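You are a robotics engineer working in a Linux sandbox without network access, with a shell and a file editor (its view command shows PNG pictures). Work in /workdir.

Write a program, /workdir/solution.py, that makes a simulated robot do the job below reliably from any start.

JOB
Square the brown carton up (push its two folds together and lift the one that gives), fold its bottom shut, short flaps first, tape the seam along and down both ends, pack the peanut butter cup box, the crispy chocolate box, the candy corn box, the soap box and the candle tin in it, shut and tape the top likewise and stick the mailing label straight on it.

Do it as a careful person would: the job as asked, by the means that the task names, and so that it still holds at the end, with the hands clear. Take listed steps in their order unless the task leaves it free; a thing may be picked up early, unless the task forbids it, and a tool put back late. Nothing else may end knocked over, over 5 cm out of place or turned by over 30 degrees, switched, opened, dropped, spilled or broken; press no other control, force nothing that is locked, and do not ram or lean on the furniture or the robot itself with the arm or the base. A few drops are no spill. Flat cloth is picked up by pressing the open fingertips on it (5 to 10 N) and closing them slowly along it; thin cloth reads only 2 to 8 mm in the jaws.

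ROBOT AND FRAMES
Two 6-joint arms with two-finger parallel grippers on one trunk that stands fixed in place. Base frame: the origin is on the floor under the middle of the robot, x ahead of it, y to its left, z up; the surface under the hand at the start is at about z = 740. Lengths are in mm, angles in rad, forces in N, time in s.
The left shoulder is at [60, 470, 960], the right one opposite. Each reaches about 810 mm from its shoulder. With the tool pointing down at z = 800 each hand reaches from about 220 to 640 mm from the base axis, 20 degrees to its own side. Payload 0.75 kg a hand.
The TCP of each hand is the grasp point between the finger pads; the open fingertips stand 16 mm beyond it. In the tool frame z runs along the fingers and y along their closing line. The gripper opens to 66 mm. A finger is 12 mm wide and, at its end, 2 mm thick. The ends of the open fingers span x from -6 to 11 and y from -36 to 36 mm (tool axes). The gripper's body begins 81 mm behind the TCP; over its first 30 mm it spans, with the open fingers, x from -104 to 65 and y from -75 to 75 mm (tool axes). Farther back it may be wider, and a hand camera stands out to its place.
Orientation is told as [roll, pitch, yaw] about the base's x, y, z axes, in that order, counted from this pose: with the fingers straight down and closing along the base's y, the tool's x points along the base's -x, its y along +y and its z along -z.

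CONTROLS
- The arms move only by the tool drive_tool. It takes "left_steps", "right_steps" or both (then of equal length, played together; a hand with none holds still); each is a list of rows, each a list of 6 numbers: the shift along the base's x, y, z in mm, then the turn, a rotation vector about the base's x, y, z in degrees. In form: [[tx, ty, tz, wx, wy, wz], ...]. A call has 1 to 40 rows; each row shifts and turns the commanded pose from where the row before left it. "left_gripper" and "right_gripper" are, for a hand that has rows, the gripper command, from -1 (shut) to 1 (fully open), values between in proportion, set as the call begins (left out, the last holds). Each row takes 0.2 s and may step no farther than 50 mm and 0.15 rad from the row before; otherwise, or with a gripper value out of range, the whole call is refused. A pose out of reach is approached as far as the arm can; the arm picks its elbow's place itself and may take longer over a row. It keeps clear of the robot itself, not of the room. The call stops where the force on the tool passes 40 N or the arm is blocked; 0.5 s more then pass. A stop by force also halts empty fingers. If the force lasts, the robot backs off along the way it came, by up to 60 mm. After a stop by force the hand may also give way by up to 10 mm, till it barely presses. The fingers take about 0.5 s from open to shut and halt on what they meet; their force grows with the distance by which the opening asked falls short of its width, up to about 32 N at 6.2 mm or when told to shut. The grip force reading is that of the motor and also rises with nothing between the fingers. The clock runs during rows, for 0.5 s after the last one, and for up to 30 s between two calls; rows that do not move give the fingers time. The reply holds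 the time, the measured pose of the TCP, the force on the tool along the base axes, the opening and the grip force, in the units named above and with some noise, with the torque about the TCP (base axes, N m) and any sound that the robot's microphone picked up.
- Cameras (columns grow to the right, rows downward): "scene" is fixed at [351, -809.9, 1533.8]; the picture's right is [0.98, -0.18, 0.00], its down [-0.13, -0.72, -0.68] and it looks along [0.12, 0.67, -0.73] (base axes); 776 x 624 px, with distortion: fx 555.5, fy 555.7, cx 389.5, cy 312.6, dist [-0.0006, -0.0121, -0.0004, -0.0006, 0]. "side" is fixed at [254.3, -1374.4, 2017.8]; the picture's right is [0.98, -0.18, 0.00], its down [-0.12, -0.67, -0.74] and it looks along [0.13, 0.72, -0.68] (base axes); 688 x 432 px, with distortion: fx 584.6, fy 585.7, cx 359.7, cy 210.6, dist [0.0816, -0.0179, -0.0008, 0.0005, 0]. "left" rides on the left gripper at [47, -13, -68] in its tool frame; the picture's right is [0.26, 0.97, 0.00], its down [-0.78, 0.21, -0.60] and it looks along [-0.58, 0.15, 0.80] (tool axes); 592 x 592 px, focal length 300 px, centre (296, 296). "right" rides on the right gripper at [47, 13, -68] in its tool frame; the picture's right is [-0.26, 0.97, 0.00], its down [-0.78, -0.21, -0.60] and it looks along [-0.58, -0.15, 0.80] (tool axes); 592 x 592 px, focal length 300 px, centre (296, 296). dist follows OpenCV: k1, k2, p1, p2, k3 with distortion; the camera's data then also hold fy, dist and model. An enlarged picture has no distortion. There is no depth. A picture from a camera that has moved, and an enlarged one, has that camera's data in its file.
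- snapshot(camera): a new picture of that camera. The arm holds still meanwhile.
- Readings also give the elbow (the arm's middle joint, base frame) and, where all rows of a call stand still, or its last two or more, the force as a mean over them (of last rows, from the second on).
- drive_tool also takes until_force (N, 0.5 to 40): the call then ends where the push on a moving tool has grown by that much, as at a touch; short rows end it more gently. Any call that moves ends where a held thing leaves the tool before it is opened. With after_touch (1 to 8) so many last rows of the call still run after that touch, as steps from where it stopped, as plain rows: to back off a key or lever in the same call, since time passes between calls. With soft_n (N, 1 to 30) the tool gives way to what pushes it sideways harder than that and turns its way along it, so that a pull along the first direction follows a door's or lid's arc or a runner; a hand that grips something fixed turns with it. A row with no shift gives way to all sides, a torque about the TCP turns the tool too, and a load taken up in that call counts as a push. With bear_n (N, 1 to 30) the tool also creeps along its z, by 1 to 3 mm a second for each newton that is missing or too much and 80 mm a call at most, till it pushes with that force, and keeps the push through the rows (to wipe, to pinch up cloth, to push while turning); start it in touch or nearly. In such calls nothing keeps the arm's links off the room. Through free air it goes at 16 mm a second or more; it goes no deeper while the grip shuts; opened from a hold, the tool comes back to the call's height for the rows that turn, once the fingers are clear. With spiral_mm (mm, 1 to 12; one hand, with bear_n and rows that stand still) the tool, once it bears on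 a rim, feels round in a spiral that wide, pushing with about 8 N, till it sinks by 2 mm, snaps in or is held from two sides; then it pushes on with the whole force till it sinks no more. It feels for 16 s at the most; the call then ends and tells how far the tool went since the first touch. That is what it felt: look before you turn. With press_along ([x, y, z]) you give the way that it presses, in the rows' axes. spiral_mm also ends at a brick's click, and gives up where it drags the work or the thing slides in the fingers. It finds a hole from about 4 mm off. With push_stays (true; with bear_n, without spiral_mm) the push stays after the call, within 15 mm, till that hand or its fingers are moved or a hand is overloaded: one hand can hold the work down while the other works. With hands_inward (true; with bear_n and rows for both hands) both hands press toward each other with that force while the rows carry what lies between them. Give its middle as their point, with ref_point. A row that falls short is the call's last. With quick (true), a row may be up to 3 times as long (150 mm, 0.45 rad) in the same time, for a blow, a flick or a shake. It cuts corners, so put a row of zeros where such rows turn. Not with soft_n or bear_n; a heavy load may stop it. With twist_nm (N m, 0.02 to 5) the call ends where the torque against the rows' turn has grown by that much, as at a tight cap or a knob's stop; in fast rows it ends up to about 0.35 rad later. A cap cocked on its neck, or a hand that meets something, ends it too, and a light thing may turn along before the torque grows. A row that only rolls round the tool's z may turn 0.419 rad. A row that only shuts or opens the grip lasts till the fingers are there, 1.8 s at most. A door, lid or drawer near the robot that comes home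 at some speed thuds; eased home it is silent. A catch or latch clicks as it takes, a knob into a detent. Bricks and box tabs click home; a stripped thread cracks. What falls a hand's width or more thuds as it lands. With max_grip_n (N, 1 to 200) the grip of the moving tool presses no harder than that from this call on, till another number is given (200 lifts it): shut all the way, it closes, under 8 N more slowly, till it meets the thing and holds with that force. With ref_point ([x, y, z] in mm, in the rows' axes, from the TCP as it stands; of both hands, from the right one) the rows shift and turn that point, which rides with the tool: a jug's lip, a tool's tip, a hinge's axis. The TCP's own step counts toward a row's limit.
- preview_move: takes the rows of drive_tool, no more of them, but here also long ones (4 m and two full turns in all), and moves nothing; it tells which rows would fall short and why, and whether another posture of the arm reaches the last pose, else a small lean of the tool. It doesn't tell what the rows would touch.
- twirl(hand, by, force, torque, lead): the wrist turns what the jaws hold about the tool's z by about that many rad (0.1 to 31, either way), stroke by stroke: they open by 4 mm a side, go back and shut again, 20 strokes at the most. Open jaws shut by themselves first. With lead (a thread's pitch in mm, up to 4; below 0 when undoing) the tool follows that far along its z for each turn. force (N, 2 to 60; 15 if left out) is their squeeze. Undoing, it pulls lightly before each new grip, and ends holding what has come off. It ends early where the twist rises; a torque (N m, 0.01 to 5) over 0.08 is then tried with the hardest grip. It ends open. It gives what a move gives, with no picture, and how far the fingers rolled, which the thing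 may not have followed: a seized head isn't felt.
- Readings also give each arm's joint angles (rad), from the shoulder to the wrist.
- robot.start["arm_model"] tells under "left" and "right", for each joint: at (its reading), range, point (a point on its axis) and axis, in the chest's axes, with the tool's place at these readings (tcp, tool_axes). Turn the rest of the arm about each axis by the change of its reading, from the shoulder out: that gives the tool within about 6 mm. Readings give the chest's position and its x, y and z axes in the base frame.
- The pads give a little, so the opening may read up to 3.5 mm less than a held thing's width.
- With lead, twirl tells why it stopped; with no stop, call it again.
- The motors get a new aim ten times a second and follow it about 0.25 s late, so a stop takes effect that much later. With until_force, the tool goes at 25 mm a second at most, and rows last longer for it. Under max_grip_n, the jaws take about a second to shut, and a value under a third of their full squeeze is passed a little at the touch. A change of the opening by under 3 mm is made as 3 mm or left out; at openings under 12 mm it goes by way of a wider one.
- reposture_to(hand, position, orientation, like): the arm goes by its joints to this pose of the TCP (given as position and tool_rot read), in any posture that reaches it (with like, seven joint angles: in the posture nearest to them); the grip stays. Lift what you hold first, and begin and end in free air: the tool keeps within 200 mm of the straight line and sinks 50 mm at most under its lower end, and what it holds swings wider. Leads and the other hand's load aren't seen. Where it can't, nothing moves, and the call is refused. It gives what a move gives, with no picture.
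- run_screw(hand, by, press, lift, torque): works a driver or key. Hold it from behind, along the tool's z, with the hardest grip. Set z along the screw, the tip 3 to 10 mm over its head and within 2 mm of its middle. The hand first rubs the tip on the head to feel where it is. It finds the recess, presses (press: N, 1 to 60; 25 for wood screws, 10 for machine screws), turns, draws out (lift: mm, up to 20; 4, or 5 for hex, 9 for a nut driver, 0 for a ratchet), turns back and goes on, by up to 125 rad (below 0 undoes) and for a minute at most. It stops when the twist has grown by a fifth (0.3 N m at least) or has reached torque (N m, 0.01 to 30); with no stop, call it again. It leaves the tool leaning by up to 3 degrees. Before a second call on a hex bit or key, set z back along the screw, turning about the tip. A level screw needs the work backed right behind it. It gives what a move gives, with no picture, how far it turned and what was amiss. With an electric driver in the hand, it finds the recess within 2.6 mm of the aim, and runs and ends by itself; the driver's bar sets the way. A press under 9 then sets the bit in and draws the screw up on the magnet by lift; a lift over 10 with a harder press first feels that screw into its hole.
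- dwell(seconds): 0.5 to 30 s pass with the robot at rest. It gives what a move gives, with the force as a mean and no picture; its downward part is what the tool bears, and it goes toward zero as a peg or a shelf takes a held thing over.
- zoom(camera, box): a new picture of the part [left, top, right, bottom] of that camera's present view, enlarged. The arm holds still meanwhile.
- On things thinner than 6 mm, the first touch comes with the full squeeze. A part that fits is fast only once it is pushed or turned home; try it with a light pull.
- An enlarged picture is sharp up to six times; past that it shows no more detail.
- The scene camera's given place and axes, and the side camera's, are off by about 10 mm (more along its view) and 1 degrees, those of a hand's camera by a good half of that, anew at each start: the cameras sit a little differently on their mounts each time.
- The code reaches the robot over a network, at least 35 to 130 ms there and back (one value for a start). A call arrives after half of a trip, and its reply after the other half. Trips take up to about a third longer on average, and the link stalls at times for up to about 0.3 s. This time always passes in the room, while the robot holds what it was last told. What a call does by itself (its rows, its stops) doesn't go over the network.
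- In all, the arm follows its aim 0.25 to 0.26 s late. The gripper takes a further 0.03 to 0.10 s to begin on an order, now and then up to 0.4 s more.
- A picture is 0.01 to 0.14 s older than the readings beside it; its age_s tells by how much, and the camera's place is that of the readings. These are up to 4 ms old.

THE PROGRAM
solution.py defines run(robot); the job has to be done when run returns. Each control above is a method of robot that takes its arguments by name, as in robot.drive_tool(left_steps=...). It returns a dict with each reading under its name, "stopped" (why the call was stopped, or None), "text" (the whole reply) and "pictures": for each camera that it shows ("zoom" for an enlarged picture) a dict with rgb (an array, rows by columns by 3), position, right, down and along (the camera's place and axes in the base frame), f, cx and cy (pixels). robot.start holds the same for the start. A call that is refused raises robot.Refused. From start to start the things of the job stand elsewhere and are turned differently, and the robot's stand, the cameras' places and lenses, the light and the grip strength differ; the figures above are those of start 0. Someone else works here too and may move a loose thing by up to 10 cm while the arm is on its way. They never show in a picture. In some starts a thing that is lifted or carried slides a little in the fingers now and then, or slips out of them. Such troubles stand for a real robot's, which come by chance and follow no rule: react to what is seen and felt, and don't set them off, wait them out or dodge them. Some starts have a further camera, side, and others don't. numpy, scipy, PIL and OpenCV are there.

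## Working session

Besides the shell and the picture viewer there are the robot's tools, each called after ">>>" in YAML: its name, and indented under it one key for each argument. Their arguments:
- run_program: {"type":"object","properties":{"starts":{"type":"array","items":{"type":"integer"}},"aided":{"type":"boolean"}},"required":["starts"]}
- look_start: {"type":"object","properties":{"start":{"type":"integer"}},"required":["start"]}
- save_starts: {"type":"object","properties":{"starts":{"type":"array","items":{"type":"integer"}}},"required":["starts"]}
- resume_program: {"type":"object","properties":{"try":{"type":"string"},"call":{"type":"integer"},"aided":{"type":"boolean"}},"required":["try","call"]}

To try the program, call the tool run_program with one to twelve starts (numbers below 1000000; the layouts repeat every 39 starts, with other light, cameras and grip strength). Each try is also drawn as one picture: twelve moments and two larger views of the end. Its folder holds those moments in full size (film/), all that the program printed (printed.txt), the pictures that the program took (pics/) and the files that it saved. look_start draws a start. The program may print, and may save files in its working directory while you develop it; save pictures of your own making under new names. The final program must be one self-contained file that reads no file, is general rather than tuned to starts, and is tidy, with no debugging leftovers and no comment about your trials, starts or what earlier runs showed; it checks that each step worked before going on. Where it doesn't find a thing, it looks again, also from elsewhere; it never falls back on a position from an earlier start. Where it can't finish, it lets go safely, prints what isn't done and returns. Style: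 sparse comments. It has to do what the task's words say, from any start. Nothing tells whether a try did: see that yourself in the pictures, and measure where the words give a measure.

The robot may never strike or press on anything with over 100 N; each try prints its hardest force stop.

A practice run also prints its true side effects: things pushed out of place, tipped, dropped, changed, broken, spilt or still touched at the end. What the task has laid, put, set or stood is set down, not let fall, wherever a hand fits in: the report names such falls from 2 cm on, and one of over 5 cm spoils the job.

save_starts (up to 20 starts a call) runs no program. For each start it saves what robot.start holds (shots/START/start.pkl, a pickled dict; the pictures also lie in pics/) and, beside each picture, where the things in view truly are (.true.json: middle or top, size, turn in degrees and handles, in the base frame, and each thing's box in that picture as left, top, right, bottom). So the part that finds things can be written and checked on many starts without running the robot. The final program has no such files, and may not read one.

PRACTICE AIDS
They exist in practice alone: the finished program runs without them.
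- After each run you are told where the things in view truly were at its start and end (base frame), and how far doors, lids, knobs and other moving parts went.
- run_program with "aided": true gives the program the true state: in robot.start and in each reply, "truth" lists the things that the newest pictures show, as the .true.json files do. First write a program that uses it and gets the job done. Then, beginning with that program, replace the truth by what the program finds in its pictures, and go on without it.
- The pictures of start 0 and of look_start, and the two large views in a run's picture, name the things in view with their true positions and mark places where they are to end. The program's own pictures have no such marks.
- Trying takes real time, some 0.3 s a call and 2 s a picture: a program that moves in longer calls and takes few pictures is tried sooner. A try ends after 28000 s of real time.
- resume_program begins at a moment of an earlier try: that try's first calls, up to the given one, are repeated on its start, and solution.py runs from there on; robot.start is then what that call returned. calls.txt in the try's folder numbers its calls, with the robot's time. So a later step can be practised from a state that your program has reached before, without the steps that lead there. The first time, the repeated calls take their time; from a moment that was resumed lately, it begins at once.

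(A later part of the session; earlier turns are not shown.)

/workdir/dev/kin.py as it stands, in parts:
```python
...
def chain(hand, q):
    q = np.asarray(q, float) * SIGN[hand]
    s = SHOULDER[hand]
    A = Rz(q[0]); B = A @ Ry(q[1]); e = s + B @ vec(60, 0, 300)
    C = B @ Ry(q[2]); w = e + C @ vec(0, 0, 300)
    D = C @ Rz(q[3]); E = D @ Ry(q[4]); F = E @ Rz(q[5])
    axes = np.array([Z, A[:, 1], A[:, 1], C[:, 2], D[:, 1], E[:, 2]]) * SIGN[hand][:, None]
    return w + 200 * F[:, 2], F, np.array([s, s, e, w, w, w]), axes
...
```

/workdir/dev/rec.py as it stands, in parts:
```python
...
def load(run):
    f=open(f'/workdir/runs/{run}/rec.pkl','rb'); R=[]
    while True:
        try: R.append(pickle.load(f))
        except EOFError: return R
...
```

```bash
cd /workdir; cat dev/bot.py; cat dev/ctl.py
```

```text
import sys, time, pickle, os, hashlib
import numpy as np, cv2
from scipy.optimize import least_squares
from kin import *
np.set_printoptions(precision=1, suppress=True, linewidth=220)
HANDS = ('left', 'right')
SIDE = {'left': 1, 'right': -1}
LOG = open('log.txt', 'a')
def log(*a): print(*a, file=LOG, flush=True)
MOUNT_R = {h: Rot.from_matrix([[0.2561*s, -0.7757, -0.5768], [0.9666, 0.2055*s, 0.1528*s], [0, -0.5967, 0.8025]]).as_matrix() for h, s in SIDE.items()}
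MOUNT_T = {h: vec(47.55, -12.6*s, -67.77) for h, s in SIDE.items()}

FRICTION = vec(3, 11.5, 7, 4, 6, 5) / 1000
BLIND = np.zeros((0, 3))
STIFFNESS = vec(43, 265, 227, 10.4, 37.1, 10.4) * 1000
def push(pose): return pose[2] if len(pose) > 2 else np.zeros(3)
def give(h, q, F, at):
    p, R, P, A = chain(h, q)
    return np.cross(A, p + R @ at - P) @ F / STIFFNESS

class View:
    def __init__(s, pic):
        s.rgb = pic['rgb']; s.C = np.array(pic['position'], float)
        s.R = Rot.from_matrix(np.column_stack([pic['right'], pic['down'], pic['along']])).as_matrix()
        s.f = vec(pic['f'], pic.get('fy', pic['f'])); s.c = vec(pic['cx'], pic['cy']) - 0.5
    def project(s, P):
        c = (np.asarray(P) - s.C) @ s.R
        return c[..., :2] / np.maximum(c[..., 2:], 1e-3) * s.f + s.c
    def local(s, uv):
        d = (np.asarray(uv, float) - s.c) / s.f
        d = np.concatenate([d, np.ones(d.shape[:-1] + (1,))], -1)
        return d / np.linalg.norm(d, axis=-1, keepdims=True)
    def on_plane(s, uv, z):
        d = s.local(uv) @ s.R.T
        return s.C + d * ((z - s.C[2]) / d[..., 2:])

def hand_camera(h, q, cal):
    p, R = fk(h, q + cal[:6])
    return p + R @ (MOUNT_T[h] + cal[6:9]), R @ rotv(cal[9:]) @ MOUNT_R[h]


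TIP = vec(4, 0, 16)
def tip(p, R, F=np.zeros(3), at=TIP): return (np.asarray(p, float) - R @ at, R, np.asarray(F, float))

class Bot:
    watch = ['C']
    def __init__(s, robot, run=None, call=0):
        s.robot = robot; s.r = robot.start; s.n = 0
        s.cal = {h: np.zeros(12) for h in HANDS}
        s.raw = {h: s.raw_pose(h) for h in HANDS}
        s.cmd = dict(s.raw); s.mem = {}
        if run:
            s.n, s.cal, s.raw, s.cmd, s.mem = pickle.load(open(f'/workdir/runs/{run}/st/{call}', 'rb'))
            s.status('resumed')
        os.makedirs('st', exist_ok=True)
    def save(s):
        for h in HANDS: s.mem['q' + h] = s.q(h)
        if 'time' in s.r: pickle.dump((s.n, s.cal, s.raw, s.cmd, s.mem), open(f'st/{s.n}', 'wb'))
    def raw_pose(s, h): return np.array(s.r[h + '_position']), from_rpy(s.r[h + '_tool_rot'])
    def q(s, h): return np.delete(np.array(s.r[h + '_joint angles']), 2)
    def pose(s, h): return fk(h, s.q(h) + s.cal[h][:6])
    def force(s, h): return np.array(s.r[h + '_force'])
    def resync(s, h):
        s.raw[h] = s.raw_pose(h); s.cmd[h] = s.pose(h); s.mem.pop('lead' + h, None)
    def error(s, h):
        p, R = s.pose(h); at = s.mem.get('point' + h, TIP)
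        return s.cmd[h][0] + s.cmd[h][1] @ at - p - R @ at, logr(s.cmd[h][1] @ R.T)
    def settle(s, *hands, tol=2.0, track=np.eye(3)):
        for i in range(4):
            bad = [h for h in hands if np.linalg.norm(np.reshape(track, (-1, 3)) @ s.error(h)[0]) > tol or (i == 0 and np.linalg.norm(s.error(h)[1]) > 0.02)]
            if not bad: break
            s.send({h: [s.cmd[h]] for h in bad}, track=track)
    def send(s, paths, track=np.eye(3), **kw):
        args = {}; ends = {}; expect = {}
        for h, path in paths.items():
            rows = []; p0, Ra = s.raw[h]; q = ik(h, *s.cmd[h][:2], s.q(h)); at = s.mem.get('point' + h, TIP)
            now = s.q(h) + s.cal[h][:6]; lead = s.mem.get('lead' + h, np.zeros(6))
            for pose in path:
                p, R = pose[:2]
                q = ik(h, p, R, q)
                if margin(q) < 0: raise RuntimeError(f'{h} cannot reach {p} {R[:,2]} {q}')
                moves = np.abs(q - now) > 0.002
                lead = np.where(moves, FRICTION * np.sign(q - now), lead); now = np.where(moves, q, now)
                extra = give(h, q, push(pose), at)
                if s.mem.get('load' + h): extra += give(h, q, s.mem['load' + h][0] * Z, s.mem['load' + h][1])
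                p, R = fk(h, q + extra + lead - s.cal[h][:6])
                row = np.r_[(p - p0).round(1), np.degrees(logr(R @ Ra.T)).round(2)]
                row /= max(1, np.linalg.norm(row[:3]) / 49.5, np.linalg.norm(row[3:]) / 8.5)
                rows.append(row.tolist()); p0, Ra = p0 + row[:3], rotv(np.radians(row[3:])) @ Ra
            args[h + '_steps'] = rows; ends[h] = (p0, Ra); s.mem['lead' + h] = lead
        s.r = s.robot.drive_tool(**args, **kw); s.n += 1
        for h, path in paths.items():
            s.cmd[h] = path[-1]; s.raw[h] = ends[h]
            A = np.reshape(track[h] if isinstance(track, dict) else track, (-1, 3)); dp, dr = s.error(h)
            turn = rotv(-0.6 * dr * (len(A) == 3)); arm = ends[h][1] @ s.mem.get('point' + h, TIP)
            s.raw[h] = (ends[h][0] - 0.7 * A.T @ (A @ dp) + arm - turn @ arm, turn @ ends[h][1])
        if s.r['stopped']:
            log('STOP', s.n, s.r['stopped'])
            for h in paths: s.resync(h)
        for h in paths:
            if np.linalg.norm(s.error(h)[0]) > 25 or np.linalg.norm(s.error(h)[1]) > 0.2: log('FAR', s.n, h, s.error(h)[0], [l for l in s.r['text'].split('\n') if not l.startswith(('left','right','time','chest'))][:3])
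        for k in s.r:
            if 'sound' in k or 'hear' in k or 'micro' in k: log('SOUND', s.n, k, s.r[k])
        s.save()
        if s.r['stopped'] and 'until_force' not in kw: raise RuntimeError('stopped')
        return s.r
    def follow(s, speed=28, turn=0.1, **tg):
        kw = {k: tg.pop(k) for k in list(tg) if k not in HANDS}
        paths = {h: [] for h in tg}; last = {h: s.cmd[h] for h in tg}
        for i in range(len(next(iter(tg.values())))):
            n = 1
            for h in tg:
                p, R = tg[h][i][:2]
                n = max(n, np.linalg.norm(push(tg[h][i]) - push(last[h])) / 1.5)
                n = max(n, np.linalg.norm(p - last[h][0]) / speed, np.linalg.norm(logr(R @ last[h][1].T)) / turn)
            n = int(np.ceil(n - 1e-6))
            for h in tg:
                p, R = tg[h][i][:2]; p0, Ra = last[h][:2]; w = logr(R @ Ra.T); F0, F = push(last[h]), push(tg[h][i])
                paths[h] += [(p0 + (p - p0) * t, rotv(w * t) @ Ra, F0 + (F - F0) * t) for t in np.arange(1, n + 1) / n]; last[h] = (p, R, F)
        for i in range(0, len(paths[h]), 40):
            s.send({h: v[i:i + 40] for h, v in paths.items()}, **kw)
            if s.r['stopped']: break
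        return s.r['stopped']
    def swing(s, **tg):
        kw = {k: tg.pop(k) for k in list(tg) if k not in HANDS}
        q0 = {h: ik(h, *s.cmd[h][:2], s.q(h)) for h in tg}
        q1 = {h: ik(h, *tg[h][:2], kw.pop('like', None)) for h in tg}
        n = int(max(np.abs(q1[h] - q0[h]).max() for h in tg) / 0.08) + 1
        return s.follow(**{h: [fk(h, q0[h] + (q1[h] - q0[h]) * t) for t in np.arange(1, n + 1) / n] for h in tg}, **{'speed': 40, 'turn': 0.13, **kw})
    def tip(s, h):
        p, R = s.pose(h); return p + R @ TIP
    def go(s, **tg): return s.follow(**{k: [v] if k in HANDS else v for k, v in tg.items()})
    def shift(s, h, d, **kw): return s.go(**{h: (s.cmd[h][0] + d, s.cmd[h][1])}, **kw)
    def grip(s, h, v, n=1, **kw): s.send({h: [s.cmd[h]] * n}, track=BLIND, **{h + '_gripper': v}, **kw)
    def grips(s, v, n=2, **kw): s.send({h: [s.cmd[h]] * n for h in HANDS}, track=BLIND, left_gripper=v, right_gripper=v, **kw)
    def wait(s, t): s.r = s.robot.dwell(seconds=t); s.n += 1; s.save()
    def look(s, h):
        r = s.robot.snapshot(camera=h); s.n += 1
        s.truth = r.get('truth')
        v = View(r['pictures'][h]); R = v.R @ MOUNT_R[h].T
        v.hand, v.q = h, ik(h, v.C - R @ MOUNT_T[h], R, s.q(h))
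        v.C, v.R = hand_camera(h, v.q, s.cal[h])
        return v
    def status(s, tag=''):
        t = f'[{s.n}] {tag} t={s.r["time"]}'
        for h in HANDS:
            p, R = s.pose(h)
            t += f' | {h[0]} {p + R @ TIP} e{-s.error(h)[0]} r{np.degrees(np.linalg.norm(s.error(h)[1])):.1f} F{s.force(h)} o{s.r[h + "_opening"]}'
        log(t)
    def peek(s, tag='', cam='scene', at=(430, 0, 830), r=330, show=True):
        v = View(s.mem['cams'][cam]); c = v.project(vec(*at)); k = r * v.f[0] / np.linalg.norm(vec(*at) - v.C)
        H, W = s.mem['cams'][cam]['shape'][:2]
        box = [int(max(0, c[0] - k)), int(max(0, c[1] - k * .8)), int(min(W, c[0] + k)), int(min(H, c[1] + k * .8))]
        r = s.robot.zoom(camera=cam, box=box); s.n += 1
        s.mem['k'] = s.mem.get('k', 0) + 1
        cv2.imwrite(f'p{s.n:03d}_{tag}.png', r['pictures']['zoom']['rgb'][:, :, ::-1])
        s.truth = r.get('truth')
        if show and s.truth: s.show()
    def show(s):
        o = []
        for t in s.truth:
            n = t['name'].replace('brown carton', 'C').replace(' flap', '').replace('bottom', 'B').replace('top', 'T')
            if 'now' in t: o.append(f"{n[2:]}={t['now']:.0f}")
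            elif n in s.watch: o.append(f"{n} {t['centre']} y{t['yaw']} t{t['tilt']}")
        log('     ', ', '.join(sorted(o)))
    def tr(s, cam='scene'):
        r = s.robot.snapshot(camera=cam); s.n += 1; s.truth = r.get('truth'); s.show()
    def thing(s, name): return next((t for t in s.truth if t['name'] == name), None)

def calibrate(b):
    b.mem['cams'] = {c: {**{k: v for k, v in p.items() if k != 'rgb'}, 'rgb': None, 'shape': p['rgb'].shape} for c, p in b.robot.start['pictures'].items()}
    views = []
    stations = [((400, 330, 1010), (0, 0, 0)), ((420, 400, 960), (-28, 12, -35)), ((430, 190, 970), (-25, -18, -10)),
                ((350, 260, 1050), (18, -10, -55)), ((470, 250, 950), (10, 15, 25)), ((400, 150, 1030), (-35, -5, -60))]
    for p, w in stations:
        b.go(**{h: (vec(*p) * (1, SIDE[h], 1), Rz(np.radians(w[2] * SIDE[h])) @ rotv(np.radians((w[0] * SIDE[h], w[1], 0))) @ R0) for h in HANDS}, speed=32, turn=0.12)
        views += [b.look(h) for h in HANDS]
    pickle.dump(views, open('calviews.pkl', 'wb'))
    b.cal = solve_calibration(views)
    for h in HANDS: b.cmd[h] = fk(h, ik(h, *b.raw[h], b.q(h)) + b.cal[h][:6])
    for v in views: v.C, v.R = hand_camera(v.hand, v.q, b.cal[v.hand])
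    return views

def solve_calibration(views):
    sift = cv2.SIFT_create(1200, contrastThreshold=0.02); feats = []
    for v in views:
        bright = np.median([u.rgb.max(2) for u in views if u.hand == v.hand], axis=0)
        mask = cv2.erode((bright > 0.5 * np.percentile(bright, 75)).astype(np.uint8), np.ones((11, 11)))
        k, d = sift.detectAndCompute(cv2.cvtColor(v.rgb, cv2.COLOR_RGB2GRAY), mask)
        feats.append((v.local([x.pt for x in k]), d))
    rows = []
    for i, (ra, da) in enumerate(feats):
        for j, (rb, db) in enumerate(feats[:i]):
            good = [m for m, n in cv2.BFMatcher().knnMatch(da, db, k=2) if m.distance < 0.7 * n.distance]
            rows += [np.r_[i, j, ra[m.queryIdx], rb[m.trainIdx]] for m in good]
    rows = np.array(rows)
    spread = np.tile(np.r_[np.radians([1.5, 0.5, 0.5, 3, 1.5, 1.5]), 3, 3, 3, np.radians([0.4] * 3)], 2)
    def unpack(x): return dict(zip(HANDS, (x * spread).reshape(2, 12)))
    def misfit(x):
        cal = unpack(x); cams = [hand_camera(v.hand, v.q, cal[v.hand]) for v in views]
        C, R = np.array([c[0] for c in cams]), np.array([c[1] for c in cams])
        i, j = rows[:, 0].astype(int), rows[:, 1].astype(int)
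        a, c = np.einsum('nij,nj->ni', R[i], rows[:, 2:5]), np.einsum('nij,nj->ni', R[j], rows[:, 5:])
        na, nc = np.cross(C[j] - C[i], a), np.cross(C[j] - C[i], c)
        return 300 * (na * c).sum(1) / np.sqrt((na ** 2 + nc ** 2).sum(1))
    x = np.zeros(24)
    for scale in (12, 6, 3, 1.5, 0.7, 0.4, 0.4):
        w = 1 / (1 + (misfit(x) / scale) ** 2) / scale / 2
        x = least_squares(lambda x: np.r_[misfit(x) * w, x], x, max_nfev=6).x
    e = np.abs(misfit(x)); log('calib', len(e), (e < 1).sum(), np.median(e[e < 1]).round(2))
    for h, c in unpack(x).items(): log(h, np.degrees(c[:6]).round(2), c[6:9], np.degrees(c[9:]).round(2))
    return unpack(x)
def joints(s, **tg):
    kw = {k: tg.pop(k) for k in list(tg) if k not in HANDS}
    last = {h: ik(h, *s.cmd[h][:2], s.q(h)) for h in tg}; P = {h: [] for h in tg}
    for i in range(len(next(iter(tg.values())))):
        n = int(max(np.abs(tg[h][i] - last[h]).max() for h in tg) / 0.08) + 1
        for h in tg:
            P[h] += [fk(h, last[h] + (tg[h][i] - last[h]) * t) for t in np.arange(1, n + 1) / n]; last[h] = tg[h][i]
    return s.follow(**P, **{'speed': 40, 'turn': 0.13, **kw})
Bot.joints = joints

def repose(s, h, pose, near=None):
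    q = ik(h, *pose[:2], near); p, R = fk(h, q - s.cal[h][:6])
    s.r = s.robot.reposture_to(hand=h, position=p.round(1).tolist(), orientation=to_rpy(R).round(4).tolist(), like=np.insert(q - s.cal[h][:6], 2, 0).round(3).tolist()); s.n += 1
    s.cmd[h] = pose[:2]; s.raw[h] = (p.round(1), from_rpy(to_rpy(R).round(4))); s.mem.pop('lead' + h, None); s.save()
Bot.repose = repose
from steps import *
import bot
class Bot2(Bot):
    """explicit command and trim, contact force from joint deflection"""
    def __init__(s, robot, run=None, call=0):
        Bot.__init__(s, robot, run, call); s.rec = open('rec.pkl', 'ab'); s.heard = ''
        if 'trim' not in s.mem:
            s.mem['trim'] = {h: np.zeros(3) for h in HANDS}
    def point(s, h): return s.mem.get('point' + h, TIP)
    def felt(s, h):
        q = ik(h, *s.raw_pose(h), s.q(h)); d = q - ik(h, *s.raw[h], q) + s.mem.get('lead' + h, np.zeros(6)) * 0.7
        q = q + s.cal[h][:6]
        if s.mem.get('load' + h): d = d + give(h, q, s.mem['load' + h][0] * Z, s.mem['load' + h][1])
        A = give(h, q, np.eye(3), s.point(h)) if False else np.column_stack([give(h, q, e, s.point(h)) for e in np.eye(3)])
        return np.linalg.lstsq(A / FRICTION[:, None], d / FRICTION, rcond=None)[0]
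    def send(s, paths, track=BLIND, **kw):
        args = {}; ends = {}; trim = s.mem['trim']
        for h, path in paths.items():
            rows = []; p0, Ra = s.raw[h]; q = ik(h, *s.cmd[h][:2], s.q(h)); at = s.point(h)
            now = s.q(h) + s.cal[h][:6]; lead = s.mem.get('lead' + h, np.zeros(6))
            for pose in path:
                p, R = pose[:2]
                q = ik(h, p + trim[h], R, q)
                if margin(q) < 0: raise RuntimeError(f'{h} cannot reach {p} {R[:,2]} {q}')
                moves = np.abs(q - now) > 0.002
                lead = np.where(moves, FRICTION * np.sign(q - now), lead); now = np.where(moves, q, now)
                extra = give(h, q, push(pose), at)
                if s.mem.get('load' + h): extra += give(h, q, s.mem['load' + h][0] * Z, s.mem['load' + h][1])
                p, R = fk(h, q + extra + lead - s.cal[h][:6])
                row = np.r_[(p - p0).round(1), np.degrees(logr(R @ Ra.T)).round(2)]
                row /= max(1, np.linalg.norm(row[:3]) / 49.5, np.linalg.norm(row[3:]) / 8.5)
                rows.append(row.tolist()); p0, Ra = p0 + row[:3], rotv(np.radians(row[3:])) @ Ra
            args[h + '_steps'] = rows; ends[h] = (p0, Ra); s.mem['lead' + h] = lead
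        s.r = s.robot.drive_tool(**args, **kw); s.n += 1
        for h, path in paths.items():
            s.cmd[h] = path[-1]; s.raw[h] = ends[h]
            A = np.reshape(track[h] if isinstance(track, dict) else track, (-1, 3)); trim[h] = trim[h] + 0.7 * A.T @ (A @ s.error(h)[0])
            pickle.dump(dict(n=s.n, h=h, q=ik(h, *s.raw_pose(h), s.q(h)), qc=ik(h, *s.raw[h], s.q(h)), lead=s.mem['lead' + h], F=push(path[-1]), load=s.mem.get('load' + h), cal=s.cal[h], W=np.r_[s.r[h + '_force'], s.r[h + '_ft_torque']]), s.rec); s.rec.flush()
        if s.r['stopped']:
            log('STOP', s.n, s.r['stopped'])
            for h in paths: s.resync(h)
        s.heard = s.r.get('heard', '')
        s.save()
        if s.r['stopped'] and 'until_force' not in kw: raise RuntimeError('stopped')
        return s.r
    def settle(s, *hands, tol=2.0, track=np.eye(3)):
        A = np.reshape(track, (-1, 3))
        for i in range(4):
            bad = [h for h in hands if np.linalg.norm(A @ s.error(h)[0]) > tol]
            if not bad: break
            for h in bad: s.mem['trim'][h] = s.mem['trim'][h] + 0.7 * A.T @ (A @ s.error(h)[0])
            s.send({h: [s.cmd[h]] for h in bad})
    def untrim(s, h): s.mem['trim'][h] = np.zeros(3)
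class Taper2(Taper):
    def say(s, tag=''):
        b = s.b; d = roller(b) - s.c; G = b.pose('right')[1] @ b.mem['gun'][1]; K = np.array([s.t, s.n, Z])
        log(f'[{b.n}] {tag} t,n,z', K @ d, 'phi %.1f' % np.degrees(np.arctan2(-G[:, 0] @ s.t, -G[2, 0])), 'felt', K @ b.felt('right'), 'read', K @ b.force('right'), 'trim', K @ b.mem['trim']['right'], b.r['right_opening'], b.heard)
    def roll(s, *way, speed=5, tag='', **kw):
        Taper.roll(s, *way, speed=speed, **kw); s.say(tag)
    skew=0
    def G(s,u,z,phi,ft=0,fz=0):
        p=s.c+u*s.t+z*Z; o,Rt=s.b.mem['gun']; R=rot(s.t,s.skew*min(1,max(0,-phi/30)))@gunpose(s.b,p,s.t,phi)[1]
        return (p-R@o,R,ft*s.t-fz*Z)
def repose2(s,h,pose,near=None):
    repose(s,h,pose,near); s.untrim(h); s.save()
Bot2.repose=repose2
```

```bash
cd /workdir; cat dev/steps.py; cat dev/ex.py; cat solution.py
```

```text
from ex import *
rad=np.radians
def frame(yaw): return Rz(rad(yaw))
def square(b,c,yaw):
    F=frame(yaw); W=lambda x,y,z: vec(c[0],c[1],0)+F@vec(x,y,z)
    RL=F@aim(vec(0,-np.sin(0.7),-np.cos(0.7)),y=X)
    RR=lambda t: F@aim(vec(0,np.sin(rad(t)),-np.cos(rad(t))),y=-X)
    b.go(left=tip(W(0,216,800),RL),right=tip(W(0,-216,830),RR(12)))
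    b.go(left=tip(W(0,214,756),RL),right=tip(W(0,-216,758),RR(12)),speed=12)
    b.settle(*HANDS,tol=3)
    b.go(left=tip(W(0,212,742),RL),right=tip(W(0,-216,745),RR(12)),speed=5)
    b.go(left=tip(W(0,203,742),RL),right=tip(W(0,-190,745),RR(12)),speed=5); b.status('pushed')
    def arc(a0,a1,hinge=-35,step=4):
        P=[]
        for a in np.linspace(a0,a1,int(abs(a1-a0)/step)+1)[1:]:
            t=rad(a); r=158; off=np.interp(a,[0,30,60],[0,4,7])
            P.append(tip(W(0,hinge-r*np.cos(t)-off*np.sin(t),745+r*np.sin(t)-off*np.cos(t)),RR(np.interp(a,[0,10,45,135],[12,12,40,45]))))
        return P
    b.follow(right=arc(0,84)); b.status('84')
    hinge=-35
    top=lambda a,dz: tip(W(0,hinge+85-173*np.cos(rad(a)),744+173*np.sin(rad(a))+dz),RL)
    b.follow(left=[tip(W(0,250,790),RL),tip(W(0,250,950),RL),top(81,35)]); b.tr()
    b.go(left=top(81,-10),speed=8); b.status('top'); b.tr()
    A=np.linspace(81,135,13)[1:]
    b.shift('right',F@vec(0,-60,30)); b.tr()
    b.follow(left=[top(a,-10) for a in A]); b.status('135'); b.tr()
    b.grip('left',1,40); b.grip('left',1,15); b.tr()
    b.follow(left=[top(a,dz) for a,dz in zip(np.linspace(135,90,7),np.linspace(-10,-4,7))]); b.status('90'); b.tr()
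    b.go(left=top(90,50)); b.tr()
def clamp(c,R,ax,k,half,tilt=30,at=(0,0,0),yaw=0,force=0):
    """poses of both hands pressing on opposite walls; ax points from right to left hand"""
    out={}
    for h in HANDS:
        n=-SIDE[h]*(R@ax); y=SIDE[h]*(R@k); m=np.cross(y,n)
        t=rad(tilt)*(m@-Z)+rad(yaw)*(m@np.cross(Z,n))
        out[h]=tip(c+R@vec(*at)-n*half,aim(n*np.cos(t)+m*np.sin(t),y=y),n*force)
    return out
def both(P): return {h:[p[h] for p in P] for h in HANDS}
def carton(b):
    """true carton frame: x long (right->left wall), y front->back wall, z bottom->top"""
    T={t['name']:vec(*t['centre']) for t in b.truth if 'centre' in t}
    n='brown carton '
    return T
def short_arc(c,F,hz,a0,a1,step=8):
    P=[]
    for a in np.linspace(a0,a1,max(2,int(abs(a1-a0)/step)+1)):
        r=np.interp(a,[0,90,135],[55,55,55]); t=rad(a); tau=rad(np.interp(a,[0,70,120,150],[45,40,22,2])); o={}
        for h in HANDS:
            s=SIDE[h]; p=vec(0,s*(121.5-r*np.sin(t)+5*np.cos(t)),hz+r*np.cos(t)+3*np.sin(t))
            o[h]=tip(vec(*c[:2],0)+F@p,F@aim(vec(0,-s*np.sin(tau),-np.cos(tau)),y=s*X))
        P.append(o)
    return both(P)
def pinch(c,R,tau,at,out=0,half=121.5):
    """both hands on the short flaps. R columns: u (toward left hand), w (toward the pinched end), v"""
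    u,w,v=R.T; t=rad(tau); z=-w*np.cos(t)+v*np.sin(t)
    return {h:(c+SIDE[h]*half*u+at[0]*w+at[1]*v-out*z,aim(z,y=u),np.zeros(3)) for h in HANDS}
def axes(psi):
    F=frame(psi); return F@X,F@Y
def long_pinch(c,psi,z,out=0,splay=0):
    n,t=axes(psi); o={}
    for h,tilt,along in (('left',25,55),('right',5,10)):
        s=SIDE[h]; K=rot(t,s*splay); d=-s*t*np.sin(rad(tilt))-K@Z*np.cos(rad(tilt))
        o[h]=(vec(c[0],c[1],z-73)+K@Z*73+s*(86.5*n+along*t)-out*d,aim(d,y=s*K@n))
    return o
def long_arc(c,psi,hz,a0,a1,step=8,sink=0,force=0):
    n,t=axes(psi); P=[]
    for a in np.linspace(a0,a1,max(2,int(abs(a1-a0)/step)+1)):
        r=55; A=rad(a); tau=rad(np.interp(a,[0,90],[50,40])); o={}
        for h in HANDS:
            s=SIDE[h]; p=vec(c[0],c[1],hz+r*np.cos(A)+4*np.sin(A)-sink)+s*n*(86.5-r*np.sin(A)+5*np.cos(A))+s*25*t
            o[h]=tip(p,aim(-s*n*np.sin(tau)-Z*np.cos(tau),y=-s*t),-Z*force)
        P.append(o)
    return both(P)
class Taper:
    def __init__(s,b,c,psi): s.b=b; s.c=vec(c[0],c[1],0); s.n,s.t=axes(psi)
    def G(s,u,z,phi,ft=0,fz=0): return (*gunpose(s.b,s.c+u*s.t+z*Z,s.t,phi),ft*s.t-fz*Z)
    def st(s,tag,at=None,r=130,cam='scene'):
        b=s.b; b.status(tag); d=roller(b)-s.c; G=b.pose('right')[1]@b.mem['gun'][1]; F=b.force('right')
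        b.peek(tag,at=roller(b) if at is None else at,r=r,cam=cam,show=False); g=b.thing('black tape gun'); C=b.thing('brown carton')
        e=(vec(*g['centre'])-s.c-G@vec(-141,50,0)) if g else np.zeros(3)
        log('   roller t,n,z',vec(d@s.t,d@s.n,d[2]),'phi %.1f'%np.degrees(np.arctan2(-G[:,0]@s.t,-G[2,0])),'via truth',vec(e@s.t,e@s.n,e[2]),'Ft %.1f'%(F@s.t),C and (C['centre'],C['yaw'],C['tilt']),
            [round(x['now']) for x in b.truth if x['name'] in('brown carton back bottom flap','brown carton front bottom flap')])
    def roll(s,*way,speed=5,**kw):
        b=s.b; W=[vec(*b.mem.get('way',way[0]))]+[vec(*w) for w in way]; P=[]
        for a,c in zip(W,W[1:]):
            k=int(max(np.linalg.norm((c-a)[:2])/speed,abs(c[2]-a[2])/1.5,np.abs((c-a)[3:]).max()/1))+1
            P+=[s.G(*(a+(c-a)*f)) for f in np.arange(1,k+1)/k]
        b.mem['way']=way[-1]
        return b.follow(right=P,**{'track':[s.n],**kw})
def eye(h,C,at,up=Z,roll=0):
    """tool pose that puts the hand camera at C looking at a point"""
    a=unit(np.asarray(at,float)-C); r=unit(np.cross(a,up)); Rc=np.column_stack([r,np.cross(a,r),a])@Rz(rad(roll)); R=Rc@MOUNT_R[h].T
    return (C-R@MOUNT_T[h],R)
def clamp2(c,K,a,force=0,out=0,tilt=33):
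    """K columns: n, t, up of the carton as it stood at the start; a: angle of the pointing direction from -up toward -t"""
    n,t,u=K.T; o={}
    for h in HANDS:
        m=-u*np.cos(rad(a[h]))-t*np.sin(rad(a[h])); i=-SIDE[h]*n; T=rad(tilt); z=i*np.cos(T)+m*np.sin(T); x=i*np.sin(T)-m*np.cos(T)
        o[h]=tip(c-i*(88.5+out),aim(z,x=x),i*force,at=vec(9,0,16))
    return o

def clamp3(c,psi,roll,force=0,out=0,half=88.5,dip=8):
    """fingertips on opposite walls; roll 0 = D405 down, 180 = D405 up; dip = pointing down"""
    n,t=axes(psi); o={}
    for h in HANDS:
        i=-SIDE[h]*n; x=rot(n,-roll)@Z
        R=aim(i,x=x); R=rot(R[:,1],dip*np.cos(rad(roll))*np.sign(np.cross(R[:,1],R[:,2])@-R[:,0]))@R
        o[h]=tip(c-i*(half+out),R,i*force)
    return o
def true_carton(b):
    b.tr(); W={k:b.thing('brown carton'+k) for k in ('',' back wall',' left wall',' right wall')}; return W
ITEMS=[('peanut butter cup box',110,52,28,-33,32,0,0,0),('crispy chocolate box',105,50,26,33,42,0,0,0),('candy corn box',85,50,30,33,42,26,0,0),('soap box',75,50,30,-33,70,28,17,0),('candle tin',54,54,36,-33,0,28,0,8)]

def pack(b,c,psi,item,roll=18):
    name,L,Wd,H,pn,pt,base,off,lean=item; n,t=axes(psi)
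    b.tr(); T=b.thing(name); p=vec(*T['centre']); yaw=T['yaw'] if L>Wd else 150
    best=None
    for k in (0,180):
        x=frame(yaw+k)@X; R=aim(-Z,x=x); R=rot(R[:,1],lean)@R
        if (R[:,2]@x)>0: R=aim(-Z,x=x); R=rot(R[:,1],-lean)@R
        g=tip(vec(p[0],p[1],746+H-16)-off*x,R)[:2]; q=ik('left',*g)
        if q is not None and (best is None or abs(q[5]+1)<best[0]): best=(abs(q[5]+1),g,x)
    _,g,x=best; R=g[1]; hold=(R.T@(vec(p[0],p[1],746)-g[0]),R.T@aim(Z,x=x))
    b.swing(left=(g[0]+Z*70,R),left_gripper=1); b.go(left=(g[0]+Z*28,R)); b.settle('left'); b.go(left=g,speed=8); b.status('at')
    b.grip('left',-1,3,max_grip_n=18); b.status('shut')
    def P(pn,pt,z,roll):
        K=rot(t,-np.sign(item[4])*roll)@aim(Z,x=t); Rt=K@hold[1].T
        o=vec(c[0],c[1],z+Wd/2*np.sin(rad(roll)))+pn*n+pt*t+np.sign(item[4])*2*n
        return (o-Rt@hold[0],Rt)
    b.go(left=(g[0]+Z*120,R))
    floor=747.5+base
    b.follow(left=[(g[0]*.7+.3*P(0,0,0,0)[0]*(1,1,0)+Z*(960-.7*g[0][2]),R)]); b.swing(left=P(pn,42+off,945,roll)); b.settle('left'); b.status('over')
    b.go(left=P(pn,42+off if off else pt,floor+40,roll),speed=20); b.status('in')
    b.go(left=P(pn,pt-8,floor+8,roll),speed=10); b.settle('left'); b.go(left=P(pn,pt,floor-1,roll),speed=4); b.status('down')
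    b.peek(name[:4],at=vec(c[0],c[1],850),r=200); T=b.thing(name); log('   ',T and (T['centre'],T['yaw'],T['tilt']))
    b.grip('left',(Wd+9)/33-1,3); b.go(left=P(pn,pt,floor+25,roll),speed=8,track=BLIND); b.go(left=P(pn,42+off if off else pt,floor+60,roll),track=BLIND); b.go(left=P(pn,42+off,940,roll)); b.status('out')
    b.go(left=(vec(400,250,980),b.cmd['left'][1]))
    hp(b,'left'); b.tr()
    for i in ITEMS:
        T=b.thing(i[0])
        if T and T['centre'][1]<200: log('   ',i[0],(frame(psi).T@(vec(*T['centre'])-c*(1,1,0))),T['yaw'],T['tilt'])
def long_arc2(h,c,psi,hz,angles,press=0,along=25):
    n,t=axes(psi); s=SIDE[h]; P=[]
    for a in angles:
        A=rad(a); tau=rad(np.interp(a,[0,90],[50,40])); m=-s*n*np.cos(A)-Z*np.sin(A)
        p=vec(c[0],c[1],hz+55*np.cos(A))+s*n*(86.5-55*np.sin(A))-4*m+s*along*t
        P.append(tip(p,aim(-s*n*np.sin(tau)-Z*np.cos(tau),y=-s*t),m*(np.interp(a,[0,10,90],[0,1.5,3])+press)))
    return P
def long_arc3(h,c,psi,hz,angles,press=0,along=30,out=0,side=0):
    n,t=axes(psi); s=SIDE[h]; P=[]
    for a in angles:
        A=rad(a); tau=rad(np.interp(a,[0,90],[32,25])); m=-s*n*np.cos(A)-Z*np.sin(A); r=np.interp(a,[0,90],[68,54])
        R=aim(-s*n*np.sin(tau)-Z*np.cos(tau),x=t); k=np.sign(R[:,1]@(-s*n))
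        p=vec(c[0],c[1],hz+r*np.cos(A))+s*n*(86.5-r*np.sin(A))-(2+out)*m+along*t
        P.append(tip(p,R,m*(np.interp(a,[0,8,90],[0,2.5,3])+press)+side*n,at=vec(4,34*k,16)))
    return P
from bot import *
def gunpose(b,p,t,phi):
    Gv=np.column_stack([-Z,-t,np.cross(-Z,-t)]); G=rot(Gv[:,2],phi)@Gv
    o,Rt=b.mem['gun']; R=G@Rt.T
    return p-R@o,R
def roller(b):
    p,R=b.pose('right'); return p+R@b.mem['gun'][0]
def regun(b):
    """in-hand pose from truth, gun near vertical"""
    g=b.thing('black tape gun'); p,R=b.pose('right'); G=R@b.mem['gun'][1]
    best=min(np.arange(-30,30,.25),key=lambda d:abs(np.degrees(np.arccos((G@rot(Y,d))[2,2]))-g['tilt']))
    G=G@rot(Y,best); ro=vec(*g['centre'])-G@vec(-141,50,0)
    log('regun',best,ro-roller(b)); b.mem['gun']=(R.T@(ro-p),R.T@G)
def hp(b,h,tag=''):
    v=b.look(h); cv2.imwrite(f'p{b.n:03d}_{h[0]}{tag}.png',v.rgb[:,:,::-1]); pickle.dump(v,open(f'view{b.n}.pkl','wb')); return v
import sys; sys.path.insert(0,'/workdir/dev')
from ctl import *
import ctl
def run(robot):
    b=Bot2(robot,'054_start16',26); out=[]; rng=np.random.default_rng(0)
    for h,dp,dr in (('left',(0.1,-0.1,4.3),(3.5,-13.5,-.5)),('right',(0,.5,12.1),(-21,-13.1,.6))):
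        b.raw[h]=(b.raw[h][0]+dp,b.raw[h][1]@rotv(vec(*dr)/1000))
    def note(kind):
        for h in HANDS: out.append(dict(kind=kind,h=h,q=ik(h,*b.raw_pose(h),b.q(h)),qc=ik(h,*b.raw[h],b.q(h)),W=np.r_[b.r[h+'_force'],b.r[h+'_ft_torque']],p=b.raw_pose(h)[0]))
        pickle.dump(out,open('id.pkl','wb'))
    for spots,R in (({'left':(450,230),'right':(500,-235)},R0),({'left':(330,250),'right':(320,-232)},rot(Y,-10)@Rz(.7)@R0)):
        P={h:tip(vec(*spots[h],750),R) for h in HANDS}
        b.swing(**{h:(P[h][0]+Z*80,P[h][1]) for h in HANDS},left_gripper=-1,right_gripper=-1); b.go(**P,speed=10)
        P={h:tip(vec(*spots[h],738),R) for h in HANDS}; b.go(**P,speed=2); note('touch')
        P={h:(b.pose(h)[0],R) for h in HANDS}
        for i in range(22):
            a=i*1.1; dz=-3-3*(i%3>0); ta,ra=(18*np.sin(a),4*np.cos(a*1.7)) if i%3 else (0,0); T={}
            for h in HANDS:
                u=unit((P[h][0]-SHOULDER[h])*(1,1,0)); T[h]=(P[h][0]+Z*dz+ta*np.cross(Z,u)+ra*u,R)
            try: b.go(**T,speed=5); b.wait(.5); note('press')
            except RuntimeError: pass
        b.go(**{h:(P[h][0]+Z*80,P[h][1]) for h in HANDS})
```

```bash
cd /workdir; cat > /tmp/id.py <<'E'
import sys; sys.path.insert(0,'/workdir/dev')
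import pickle, numpy as np
from kin import *
np.set_printoptions(precision=1,suppress=True,linewidth=200)
D=pickle.load(open('runs/056_start16/id.pkl','rb'))
for d in D:
    if d['h']!='right': continue
    print(d['kind'],d['p'],(d['q']-d['qc'])*1000,d['W'][:3],d['W'][3:]*1000)
E
python3 /tmp/id.py; cat runs/056_start16/log.txt | head; cat dev/mock.py; cat sh.sh
```

```text
touch [ 500.6 -237.5  754.9] [  3.1 -15.2  -3.1   0.1  23.3  -0.8] [-9.5 -5.4 23.6] [-150.  230.    0.]
press [ 500.2 -237.5  755. ] [ 2.3  3.  -6.6 -2.3 16.8  3.3] [-3.8 -2.3 15.9] [-110.  170.  -30.]
press [ 500.5 -237.3  754.9] [-32.5 -25.1  -8.1  -4.3  18.7 -19.6] [-5.8 -7.  29.6] [-150.  360.  120.]
press [ 500.3 -237.3  755. ] [-29.1 -21.8 -15.4 -13.7  18.8 -15.5] [-2.2 -7.1 28.3] [-210.  330.  150.]
press [ 500.4 -237.6  755. ] [  1.3 -15.7  -1.4  -0.3  16.4  10.2] [-12.4  -6.   22.8] [-30. -10. -50.]
press [ 500.7 -237.8  754.7] [ 33.3 -25.5   7.6  12.7  29.2   9.2] [-22.7  -6.7  29.9] [-40.  80. -80.]
press [ 499.9 -237.8  755.1] [ 20.7   3.  -19.4   8.9  23.9  -6.1] [-2.   2.6 15. ] [  0. 220. -50.]
press [ 500.4 -237.6  755. ] [ -3.3 -18.    3.1   3.5  10.1  -8. ] [-11.   -5.9  22.6] [ 40. -30. -30.]
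press [ 501.2 -237.2  754.9] [-35.3 -27.8  11.7  -6.6  18.5  -6.3] [-17.1 -13.6  30.2] [-90.  30. -10.]
press [ 500.  -237.3  755.1] [-18.3  -0.2 -12.8  -2.2  18.1   5.6] [-2.4 -3.9 16.8] [-200.  160.  -80.]
press [ 500.4 -237.3  755. ] [  3.6 -15.9  -1.    2.6  14.9   6.5] [-9.6 -5.3 22.9] [-30. -80. -60.]
press [ 501.  -237.8  754.6] [ 34.6 -26.3  10.1  12.6  24.6   7.8] [-22.2  -6.8  30.1] [-20.  70. -30.]
press [ 500.3 -237.5  755. ] [11.6 -4.7 -3.2  8.9 15.2 -7.3] [-5.2 -1.  17.5] [-50. 300. -20.]
press [ 500.3 -237.3  755.3] [-1.   4.   4.1 -1.4  9.   1.1] [-7.4 -4.  10.5] [ 50. -30.  10.]
press [ 501.3 -237.2  754.8] [-36.9 -26.3   9.1 -10.3  17.8  -4.4] [-14.7 -13.2  25.9] [-80.  10.  10.]
press [ 501.3 -237.4  754.8] [ -8.8 -24.1  -9.4  -4.   31.2   9.2] [-9.5 -5.9 31.2] [-200.  180.  -70.]
press [ 500.5 -237.5  755.1] [  0.6   5.1 -11.2   2.2  22.    2. ] [-0.9 -0.9 13.2] [-110.  130.  -40.]
press [ 501.  -237.7  754.7] [ 33.4 -24.4   5.4  12.1  25.1   4.7] [-20.1  -5.1  28.5] [  0. 150. -40.]
press [ 501.4 -237.3  754.9] [  2.5 -26.2   8.6   1.1  21.9  -0.9] [-17.6  -8.6  27.8] [-50.  30. -50.]
press [ 500.7 -237.3  755. ] [ -2.4   6.9 -14.6   1.4  25.   -5. ] [-3.5 -2.  15.9] [-120.  160.   10.]
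press [ 500.9 -237.1  754.9] [-30.3 -21.5 -15.5 -11.   20.9 -18.6] [-2.4 -6.4 27.2] [-120.  370.  140.]
press [ 501.3 -237.4  754.8] [  2.7 -25.2   6.8  -4.9  25.3  12.2] [-17.3  -9.6  28.4] [-90.  60. -70.]
press [ 500.5 -237.5  755.3] [ 1.1  3.1 -8.   0.5 18.1  5.6] [-2.5 -2.  14.2] [-100.  180.  -10.]
touch [ 318.  -232.5  756.7] [ -0.2 -20.7  -3.8   1.   28.5  -2.4] [-10.4  -8.8  36.2] [-430.  440.  -60.]
press [ 317.5 -232.5  756.9] [-37.2 -28.5 -10.7 -19.   24.  -11.1] [  1.  -11.3  30.9] [-440.  210.   50.]
press [ 319.5 -232.4  757.5] [ -0.9  -0.4   4.9  12.2   4.9 -14.7] [-1.3 -2.8  0.8] [-120.   70.  -50.]
press [ 320.9 -232.5  756.5] [ 46.3 -30.8   8.1  10.6  22.9   4.3] [-20.5  -7.   32.9] [-160.  450.  -30.]
press [ 320.4 -232.8  756.9] [ -3.3 -19.2   1.3  -2.7  16.7 -10.5] [-10.1  -9.4  24.9] [-140.  230.   10.]
press [ 320.3 -232.9  757. ] [-37.1 -29.7  -8.5   0.8   9.6 -29.1] [ 0.  -8.1 30.1] [-480.  180.   50.]
press [ 320.8 -231.8  757.6] [ -4.3  -0.5   5.3  15.   -3.4 -17.8] [-1.5 -1.2 -0.1] [ 60. -60.  30.]
press [ 321.8 -231.   756.9] [ 23.5 -28.8  -9.4  -0.5  10.2   3.6] [-7.5 -0.6 31.3] [-290.  390.  -60.]
press [ 319.8 -231.7  757.2] [-3.1  0.6  6.5 -5.3 -0.9  4.9] [-1.  -0.8  0.4] [-100.   90.  -20.]
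press [ 320.5 -231.4  756.7] [-47.3 -31.3  10.6 -12.6  14.7 -14. ] [-1.9 -0.2  6.1] [-140.   90.  -20.]
press [ 328.1 -240.7  759.9] [-47.  -21.3   3.6  -1.1  16.9 -22.5] [ 1.1  2.6 -2.1] [-150.   30.    0.]
press [ 329.7 -245.8  762.4] [-47.  -19.6   2.1   5.7  17.3 -31.9] [ 2.1  2.6 -3.3] [-130.   40.   20.]
press [ 338.6 -246.3  760.6] [-16.6 -38.9   2.2   5.3  16.6 -21.9] [-3.3  3.6  0.9] [ 30.  20. -20.]
press [ 335.8 -245.9  759. ] [-52.9 -38.6  11.3   0.3  10.6 -28. ] [-1.1 -1.8  2. ] [ 90. -60.  20.]
press [ 330.7 -245.   762.1] [-49.3 -17.    0.4 -13.9  14.9 -16.9] [ 1.7  2.5 -2.9] [ 90. -90.  50.]
press [ 319.6 -234.3  758.2] [-52.9 -35.8   9.9   2.6  17.9 -29.6] [-1.2 -0.7  1.1] [ 10.  50. -50.]
press [ 333.7 -243.6  757.5] [-46.7 -35.4  14.6  -8.3  12.8 -16. ] [-2.  -2.3  1.7] [-60.  10.  40.]
press [ 332.  -245.3  757.1] [-54.1 -21.5  -7.7  -9.5  10.1 -25.1] [ 3.1  3.2 -0.8] [ 90. -60.  20.]
[26] resumed t=93.5 | l [397.5 303.8 955.7] e[-0.5  0.7 -4. ] r0.6 F[ 5.1 -1.1  0.4] o66.0 | r [ 462.2 -313.7 1035.1] e[0.3 2.6 2.7] r0.6 F[-6.6 -4.3 -3.2] o66.0
STOP 78 stopped in row 1 (left hand): the force on the tool passed its limit at 47 N (the readings are from after the stop); the commanded pose is now the measured one
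STOP 79 stopped in row 4 (left hand): the force on the tool passed its limit at 50 N (the readings are from after the stop); the commanded pose is now the measured one
STOP 86 stopped in row 2 (left hand): the force on the tool passed its limit at 45 N (the readings are from after the stop); the commanded pose is now the measured one
STOP 89 stopped in row 4 (left hand): the force on the tool passed its limit at 44 N (the readings are from after the stop); the commanded pose is now the measured one
STOP 94 stopped in row 4 (left hand): the force on the tool passed its limit at 40 N (the readings are from after the stop); the commanded pose is now the measured one
"""dry run of solution.py: kinematics only"""
import sys,os,re,runpy,pickle; sys.path.insert(0,'/workdir/dev'); os.makedirs('/tmp/m',exist_ok=True); os.chdir('/tmp/m'); open('log.txt','w')
from bot import *
import bot
src=open('/workdir/solution.py').read(); m=re.search(r"Bot2?\(robot,'(\w+)',(\d+)\)",src)
st=pickle.load(open(f'/workdir/runs/{m[1]}/st/{m[2]}','rb'))
class Mock:
    def __init__(s):
        s.t=0; s.cmd=dict(st[2]); s.q={h:st[4].get('q'+h) for h in HANDS}
        for h in HANDS:
            if s.q[h] is None: s.q[h]=ik(h,*s.cmd[h])
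        s.start=s.reply(); s.o={}
    def reply(s):
        r=dict(time=round(s.t,1),stopped=None,text='')
        for h in HANDS:
            p,R=s.cmd[h]; r.update({h+'_position':p,h+'_tool_rot':to_rpy(R),h+'_joint angles':np.insert(s.q[h],2,0),h+'_force':[0,0,0],h+'_ft_torque':[0,0,0],h+'_opening':22})
        return r
    def drive_tool(s,**k):
        out=''
        for h in HANDS:
            Q=[s.q[h]]
            for r in k.get(h+'_steps',[]):
                assert np.linalg.norm(r[:3])<=50 and np.linalg.norm(r[3:])<=8.59,r
                p,R=s.cmd[h]; s.cmd[h]=(p+r[:3],rotv(np.radians(r[3:]))@R); s.q[h]=ik(h,*s.cmd[h],s.q[h]); Q.append(s.q[h]); n=len(Q)
            if len(Q)>1:
                Q=np.array(Q); d=np.abs(np.diff(Q,axis=0)).max(); mg=min(margin(q) for q in Q)
                if d>0.25 or mg<0.15 or '-v' in sys.argv: out+=f' {h} step {d:.2f} margin {mg:.2f} q {Q[-1].round(2).tolist()}'
        s.t+=n*.2+.5
        if out: print('  call',B.n+1,out)
        return s.reply()
    def dwell(s,seconds): s.t+=seconds; return s.reply()
    def reposture_to(s,hand,position,orientation,like):
        s.cmd[hand]=(vec(*position),from_rpy(orientation)); s.q[hand]=ik(hand,*s.cmd[hand],np.delete(like,2)); return s.reply()
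import lay
def nop(s,*a,**k): s.n+=1; s.truth=list(lay.things(16).values())
Bot.peek=Bot.tr=nop
Bot.settle=lambda *a,**k:None
init=Bot.__init__
def i2(s,*a):
    global B; B=s; init(s,*a)
Bot.__init__=i2
import ex
def hp(b,*a,**k): b.n+=1
ex.hp=hp; ex.regun=lambda b:None
r=Mock(); runpy.run_path('/workdir/solution.py')['run'](r); print('mock ok',round(r.t))
#!/bin/bash
# show last run: log + montage of peeks
D=$(/workdir/last.sh); echo $D; cut -c1-${W:-260} $D/log.txt | tail -${N:-60}; grep -v "^truly" $D/printed.txt | tail -8 | cut -c1-300
python3 -c "import cv2,numpy;cv2.imwrite(\"/workdir/v/a.png\",numpy.zeros((8,8,3)))" 2>/dev/null; F=$(ls $D/p[0-9]*.png 2>/dev/null); [ -n "$F" ] && python3 /workdir/mont.py /workdir/v/a.png ${1:-4} ${2:-400} $F
```

```bash
cd /workdir; cat > /tmp/id.py <<'E'
import sys; sys.path.insert(0,'/workdir/dev')
import pickle, numpy as np
from kin import *
np.set_printoptions(precision=2,suppress=True,linewidth=200)
D=pickle.load(open('runs/056_start16/id.pkl','rb'))
for h in ('left','right'):
  for sl in (slice(0,23),slice(23,40)):
    d=[x for x in D if x['h']==h][sl]
    if h=='right' and sl.start: d=d[:8]
    dq=np.array([x['q']-x['qc'] for x in d]); T=[];TF=[]
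    for x in d:
        p,R,P,A=chain(h,x['q']); Jv=np.cross(A,p-P)/1000
        T.append(Jv@x['W'][:3]+A@x['W'][3:]); TF.append(Jv@x['W'][:3])
    T=np.array(T);TF=np.array(TF)
    print(h,len(d),d[0]['q'])
    for j in range(6):
        a=np.polyfit(dq[:,j],T[:,j],1); b=np.polyfit(dq[:,j],TF[:,j],1)
        print('  J',j+1,'K',a.round(2),'res',(T[:,j]-np.polyval(a,dq[:,j])).std().round(3),'r',np.corrcoef(dq[:,j],T[:,j])[0,1].round(3),'| F only',b.round(2),np.corrcoef(dq[:,j],TF[:,j])[0,1].round(3),'spread',dq[:,j].std().round(4))
E
python3 /tmp/id.py
```

```text
left 23 [ 0.55  0.68  1.61 -0.    0.86  0.55]
  J 1 K [72.18  0.06] res 0.268 r 0.986 | F only [74.33  0.02] 0.988 spread 0.0222
  J 2 K [157.04  -6.1 ] res 1.29 r 0.811 | F only [153.9   -6.42] 0.78 spread 0.0114
  J 3 K [200.14  -1.5 ] res 0.854 r 0.908 | F only [211.03  -1.79] 0.911 spread 0.0092
  J 4 K [69.96 -0.04] res 0.289 r 0.882 | F only [62.56 -0.05] 0.874 spread 0.0077
  J 5 K [120.68   0.49] res 1.167 r 0.626 | F only [119.57   0.23] 0.591 spread 0.0078
  J 6 K [ 4.75 -0.01] res 0.042 r 0.824 | F only [-0.  0.] -0.252 spread 0.0128
left 17 [ 0.75  0.39  2.23 -0.31  0.42  1.72]
  J 1 K [23.21 -0.47] res 1.021 r 0.595 | F only [23.86 -0.52] 0.602 spread 0.0326
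  J 2 K [-1.62 -3.64] res 4.0 r -0.005 | F only [-0.89 -3.76] -0.003 spread 0.0121
  J 3 K [130.31  -0.67] res 1.051 r 0.766 | F only [144.37  -0.87] 0.82 spread 0.0096
  J 4 K [21.88 -0.14] res 0.281 r 0.374 | F only [20.01 -0.15] 0.397 spread 0.0052
  J 5 K [49.69 -0.  ] res 1.151 r 0.288 | F only [39.67  0.05] 0.249 spread 0.007
  J 6 K [ 3.26 -0.02] res 0.028 r 0.829 | F only [0. 0.] 0.547 spread 0.0126
right 23 [ 0.49  0.79  1.39 -0.    0.98  0.49]
  J 1 K [64.69 -0.05] res 0.263 r 0.981 | F only [66.52 -0.04] 0.981 spread 0.0206
  J 2 K [153.98  -6.87] res 1.276 r 0.835 | F only [153.21  -7.04] 0.812 spread 0.0126
  J 3 K [181.04  -0.79] res 0.687 r 0.927 | F only [190.8   -0.92] 0.924 spread 0.0094
  J 4 K [67.79 -0.08] res 0.153 r 0.954 | F only [61.96 -0.07] 0.951 spread 0.0072
  J 5 K [83.59  0.72] res 1.363 r 0.31 | F only [75.86  0.72] 0.269 spread 0.0053
  J 6 K [6.12 0.02] res 0.035 r 0.839 | F only [-0.  0.] -0.088 spread 0.0089
right 8 [ 0.82  0.41  2.19 -0.31  0.45  0.39]
  J 1 K [67.16  0.  ] res 0.337 r 0.982 | F only [68.39  0.01] 0.983 spread 0.0261
  J 2 K [309.22   0.06] res 1.345 r 0.939 | F only [324.4    0.01] 0.937 spread 0.0119
  J 3 K [259.45   0.63] res 0.827 r 0.909 | F only [278.44   0.31] 0.935 spread 0.007
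  J 4 K [37.14 -0.16] res 0.431 r 0.657 | F only [33.18 -0.16] 0.688 spread 0.0101
  J 5 K [83.94  0.44] res 0.426 r 0.894 | F only [68.14  0.34] 0.805 spread 0.0101
  J 6 K [ 3.31 -0.01] res 0.048 r 0.588 | F only [0. 0.] 0.209 spread 0.0106
```

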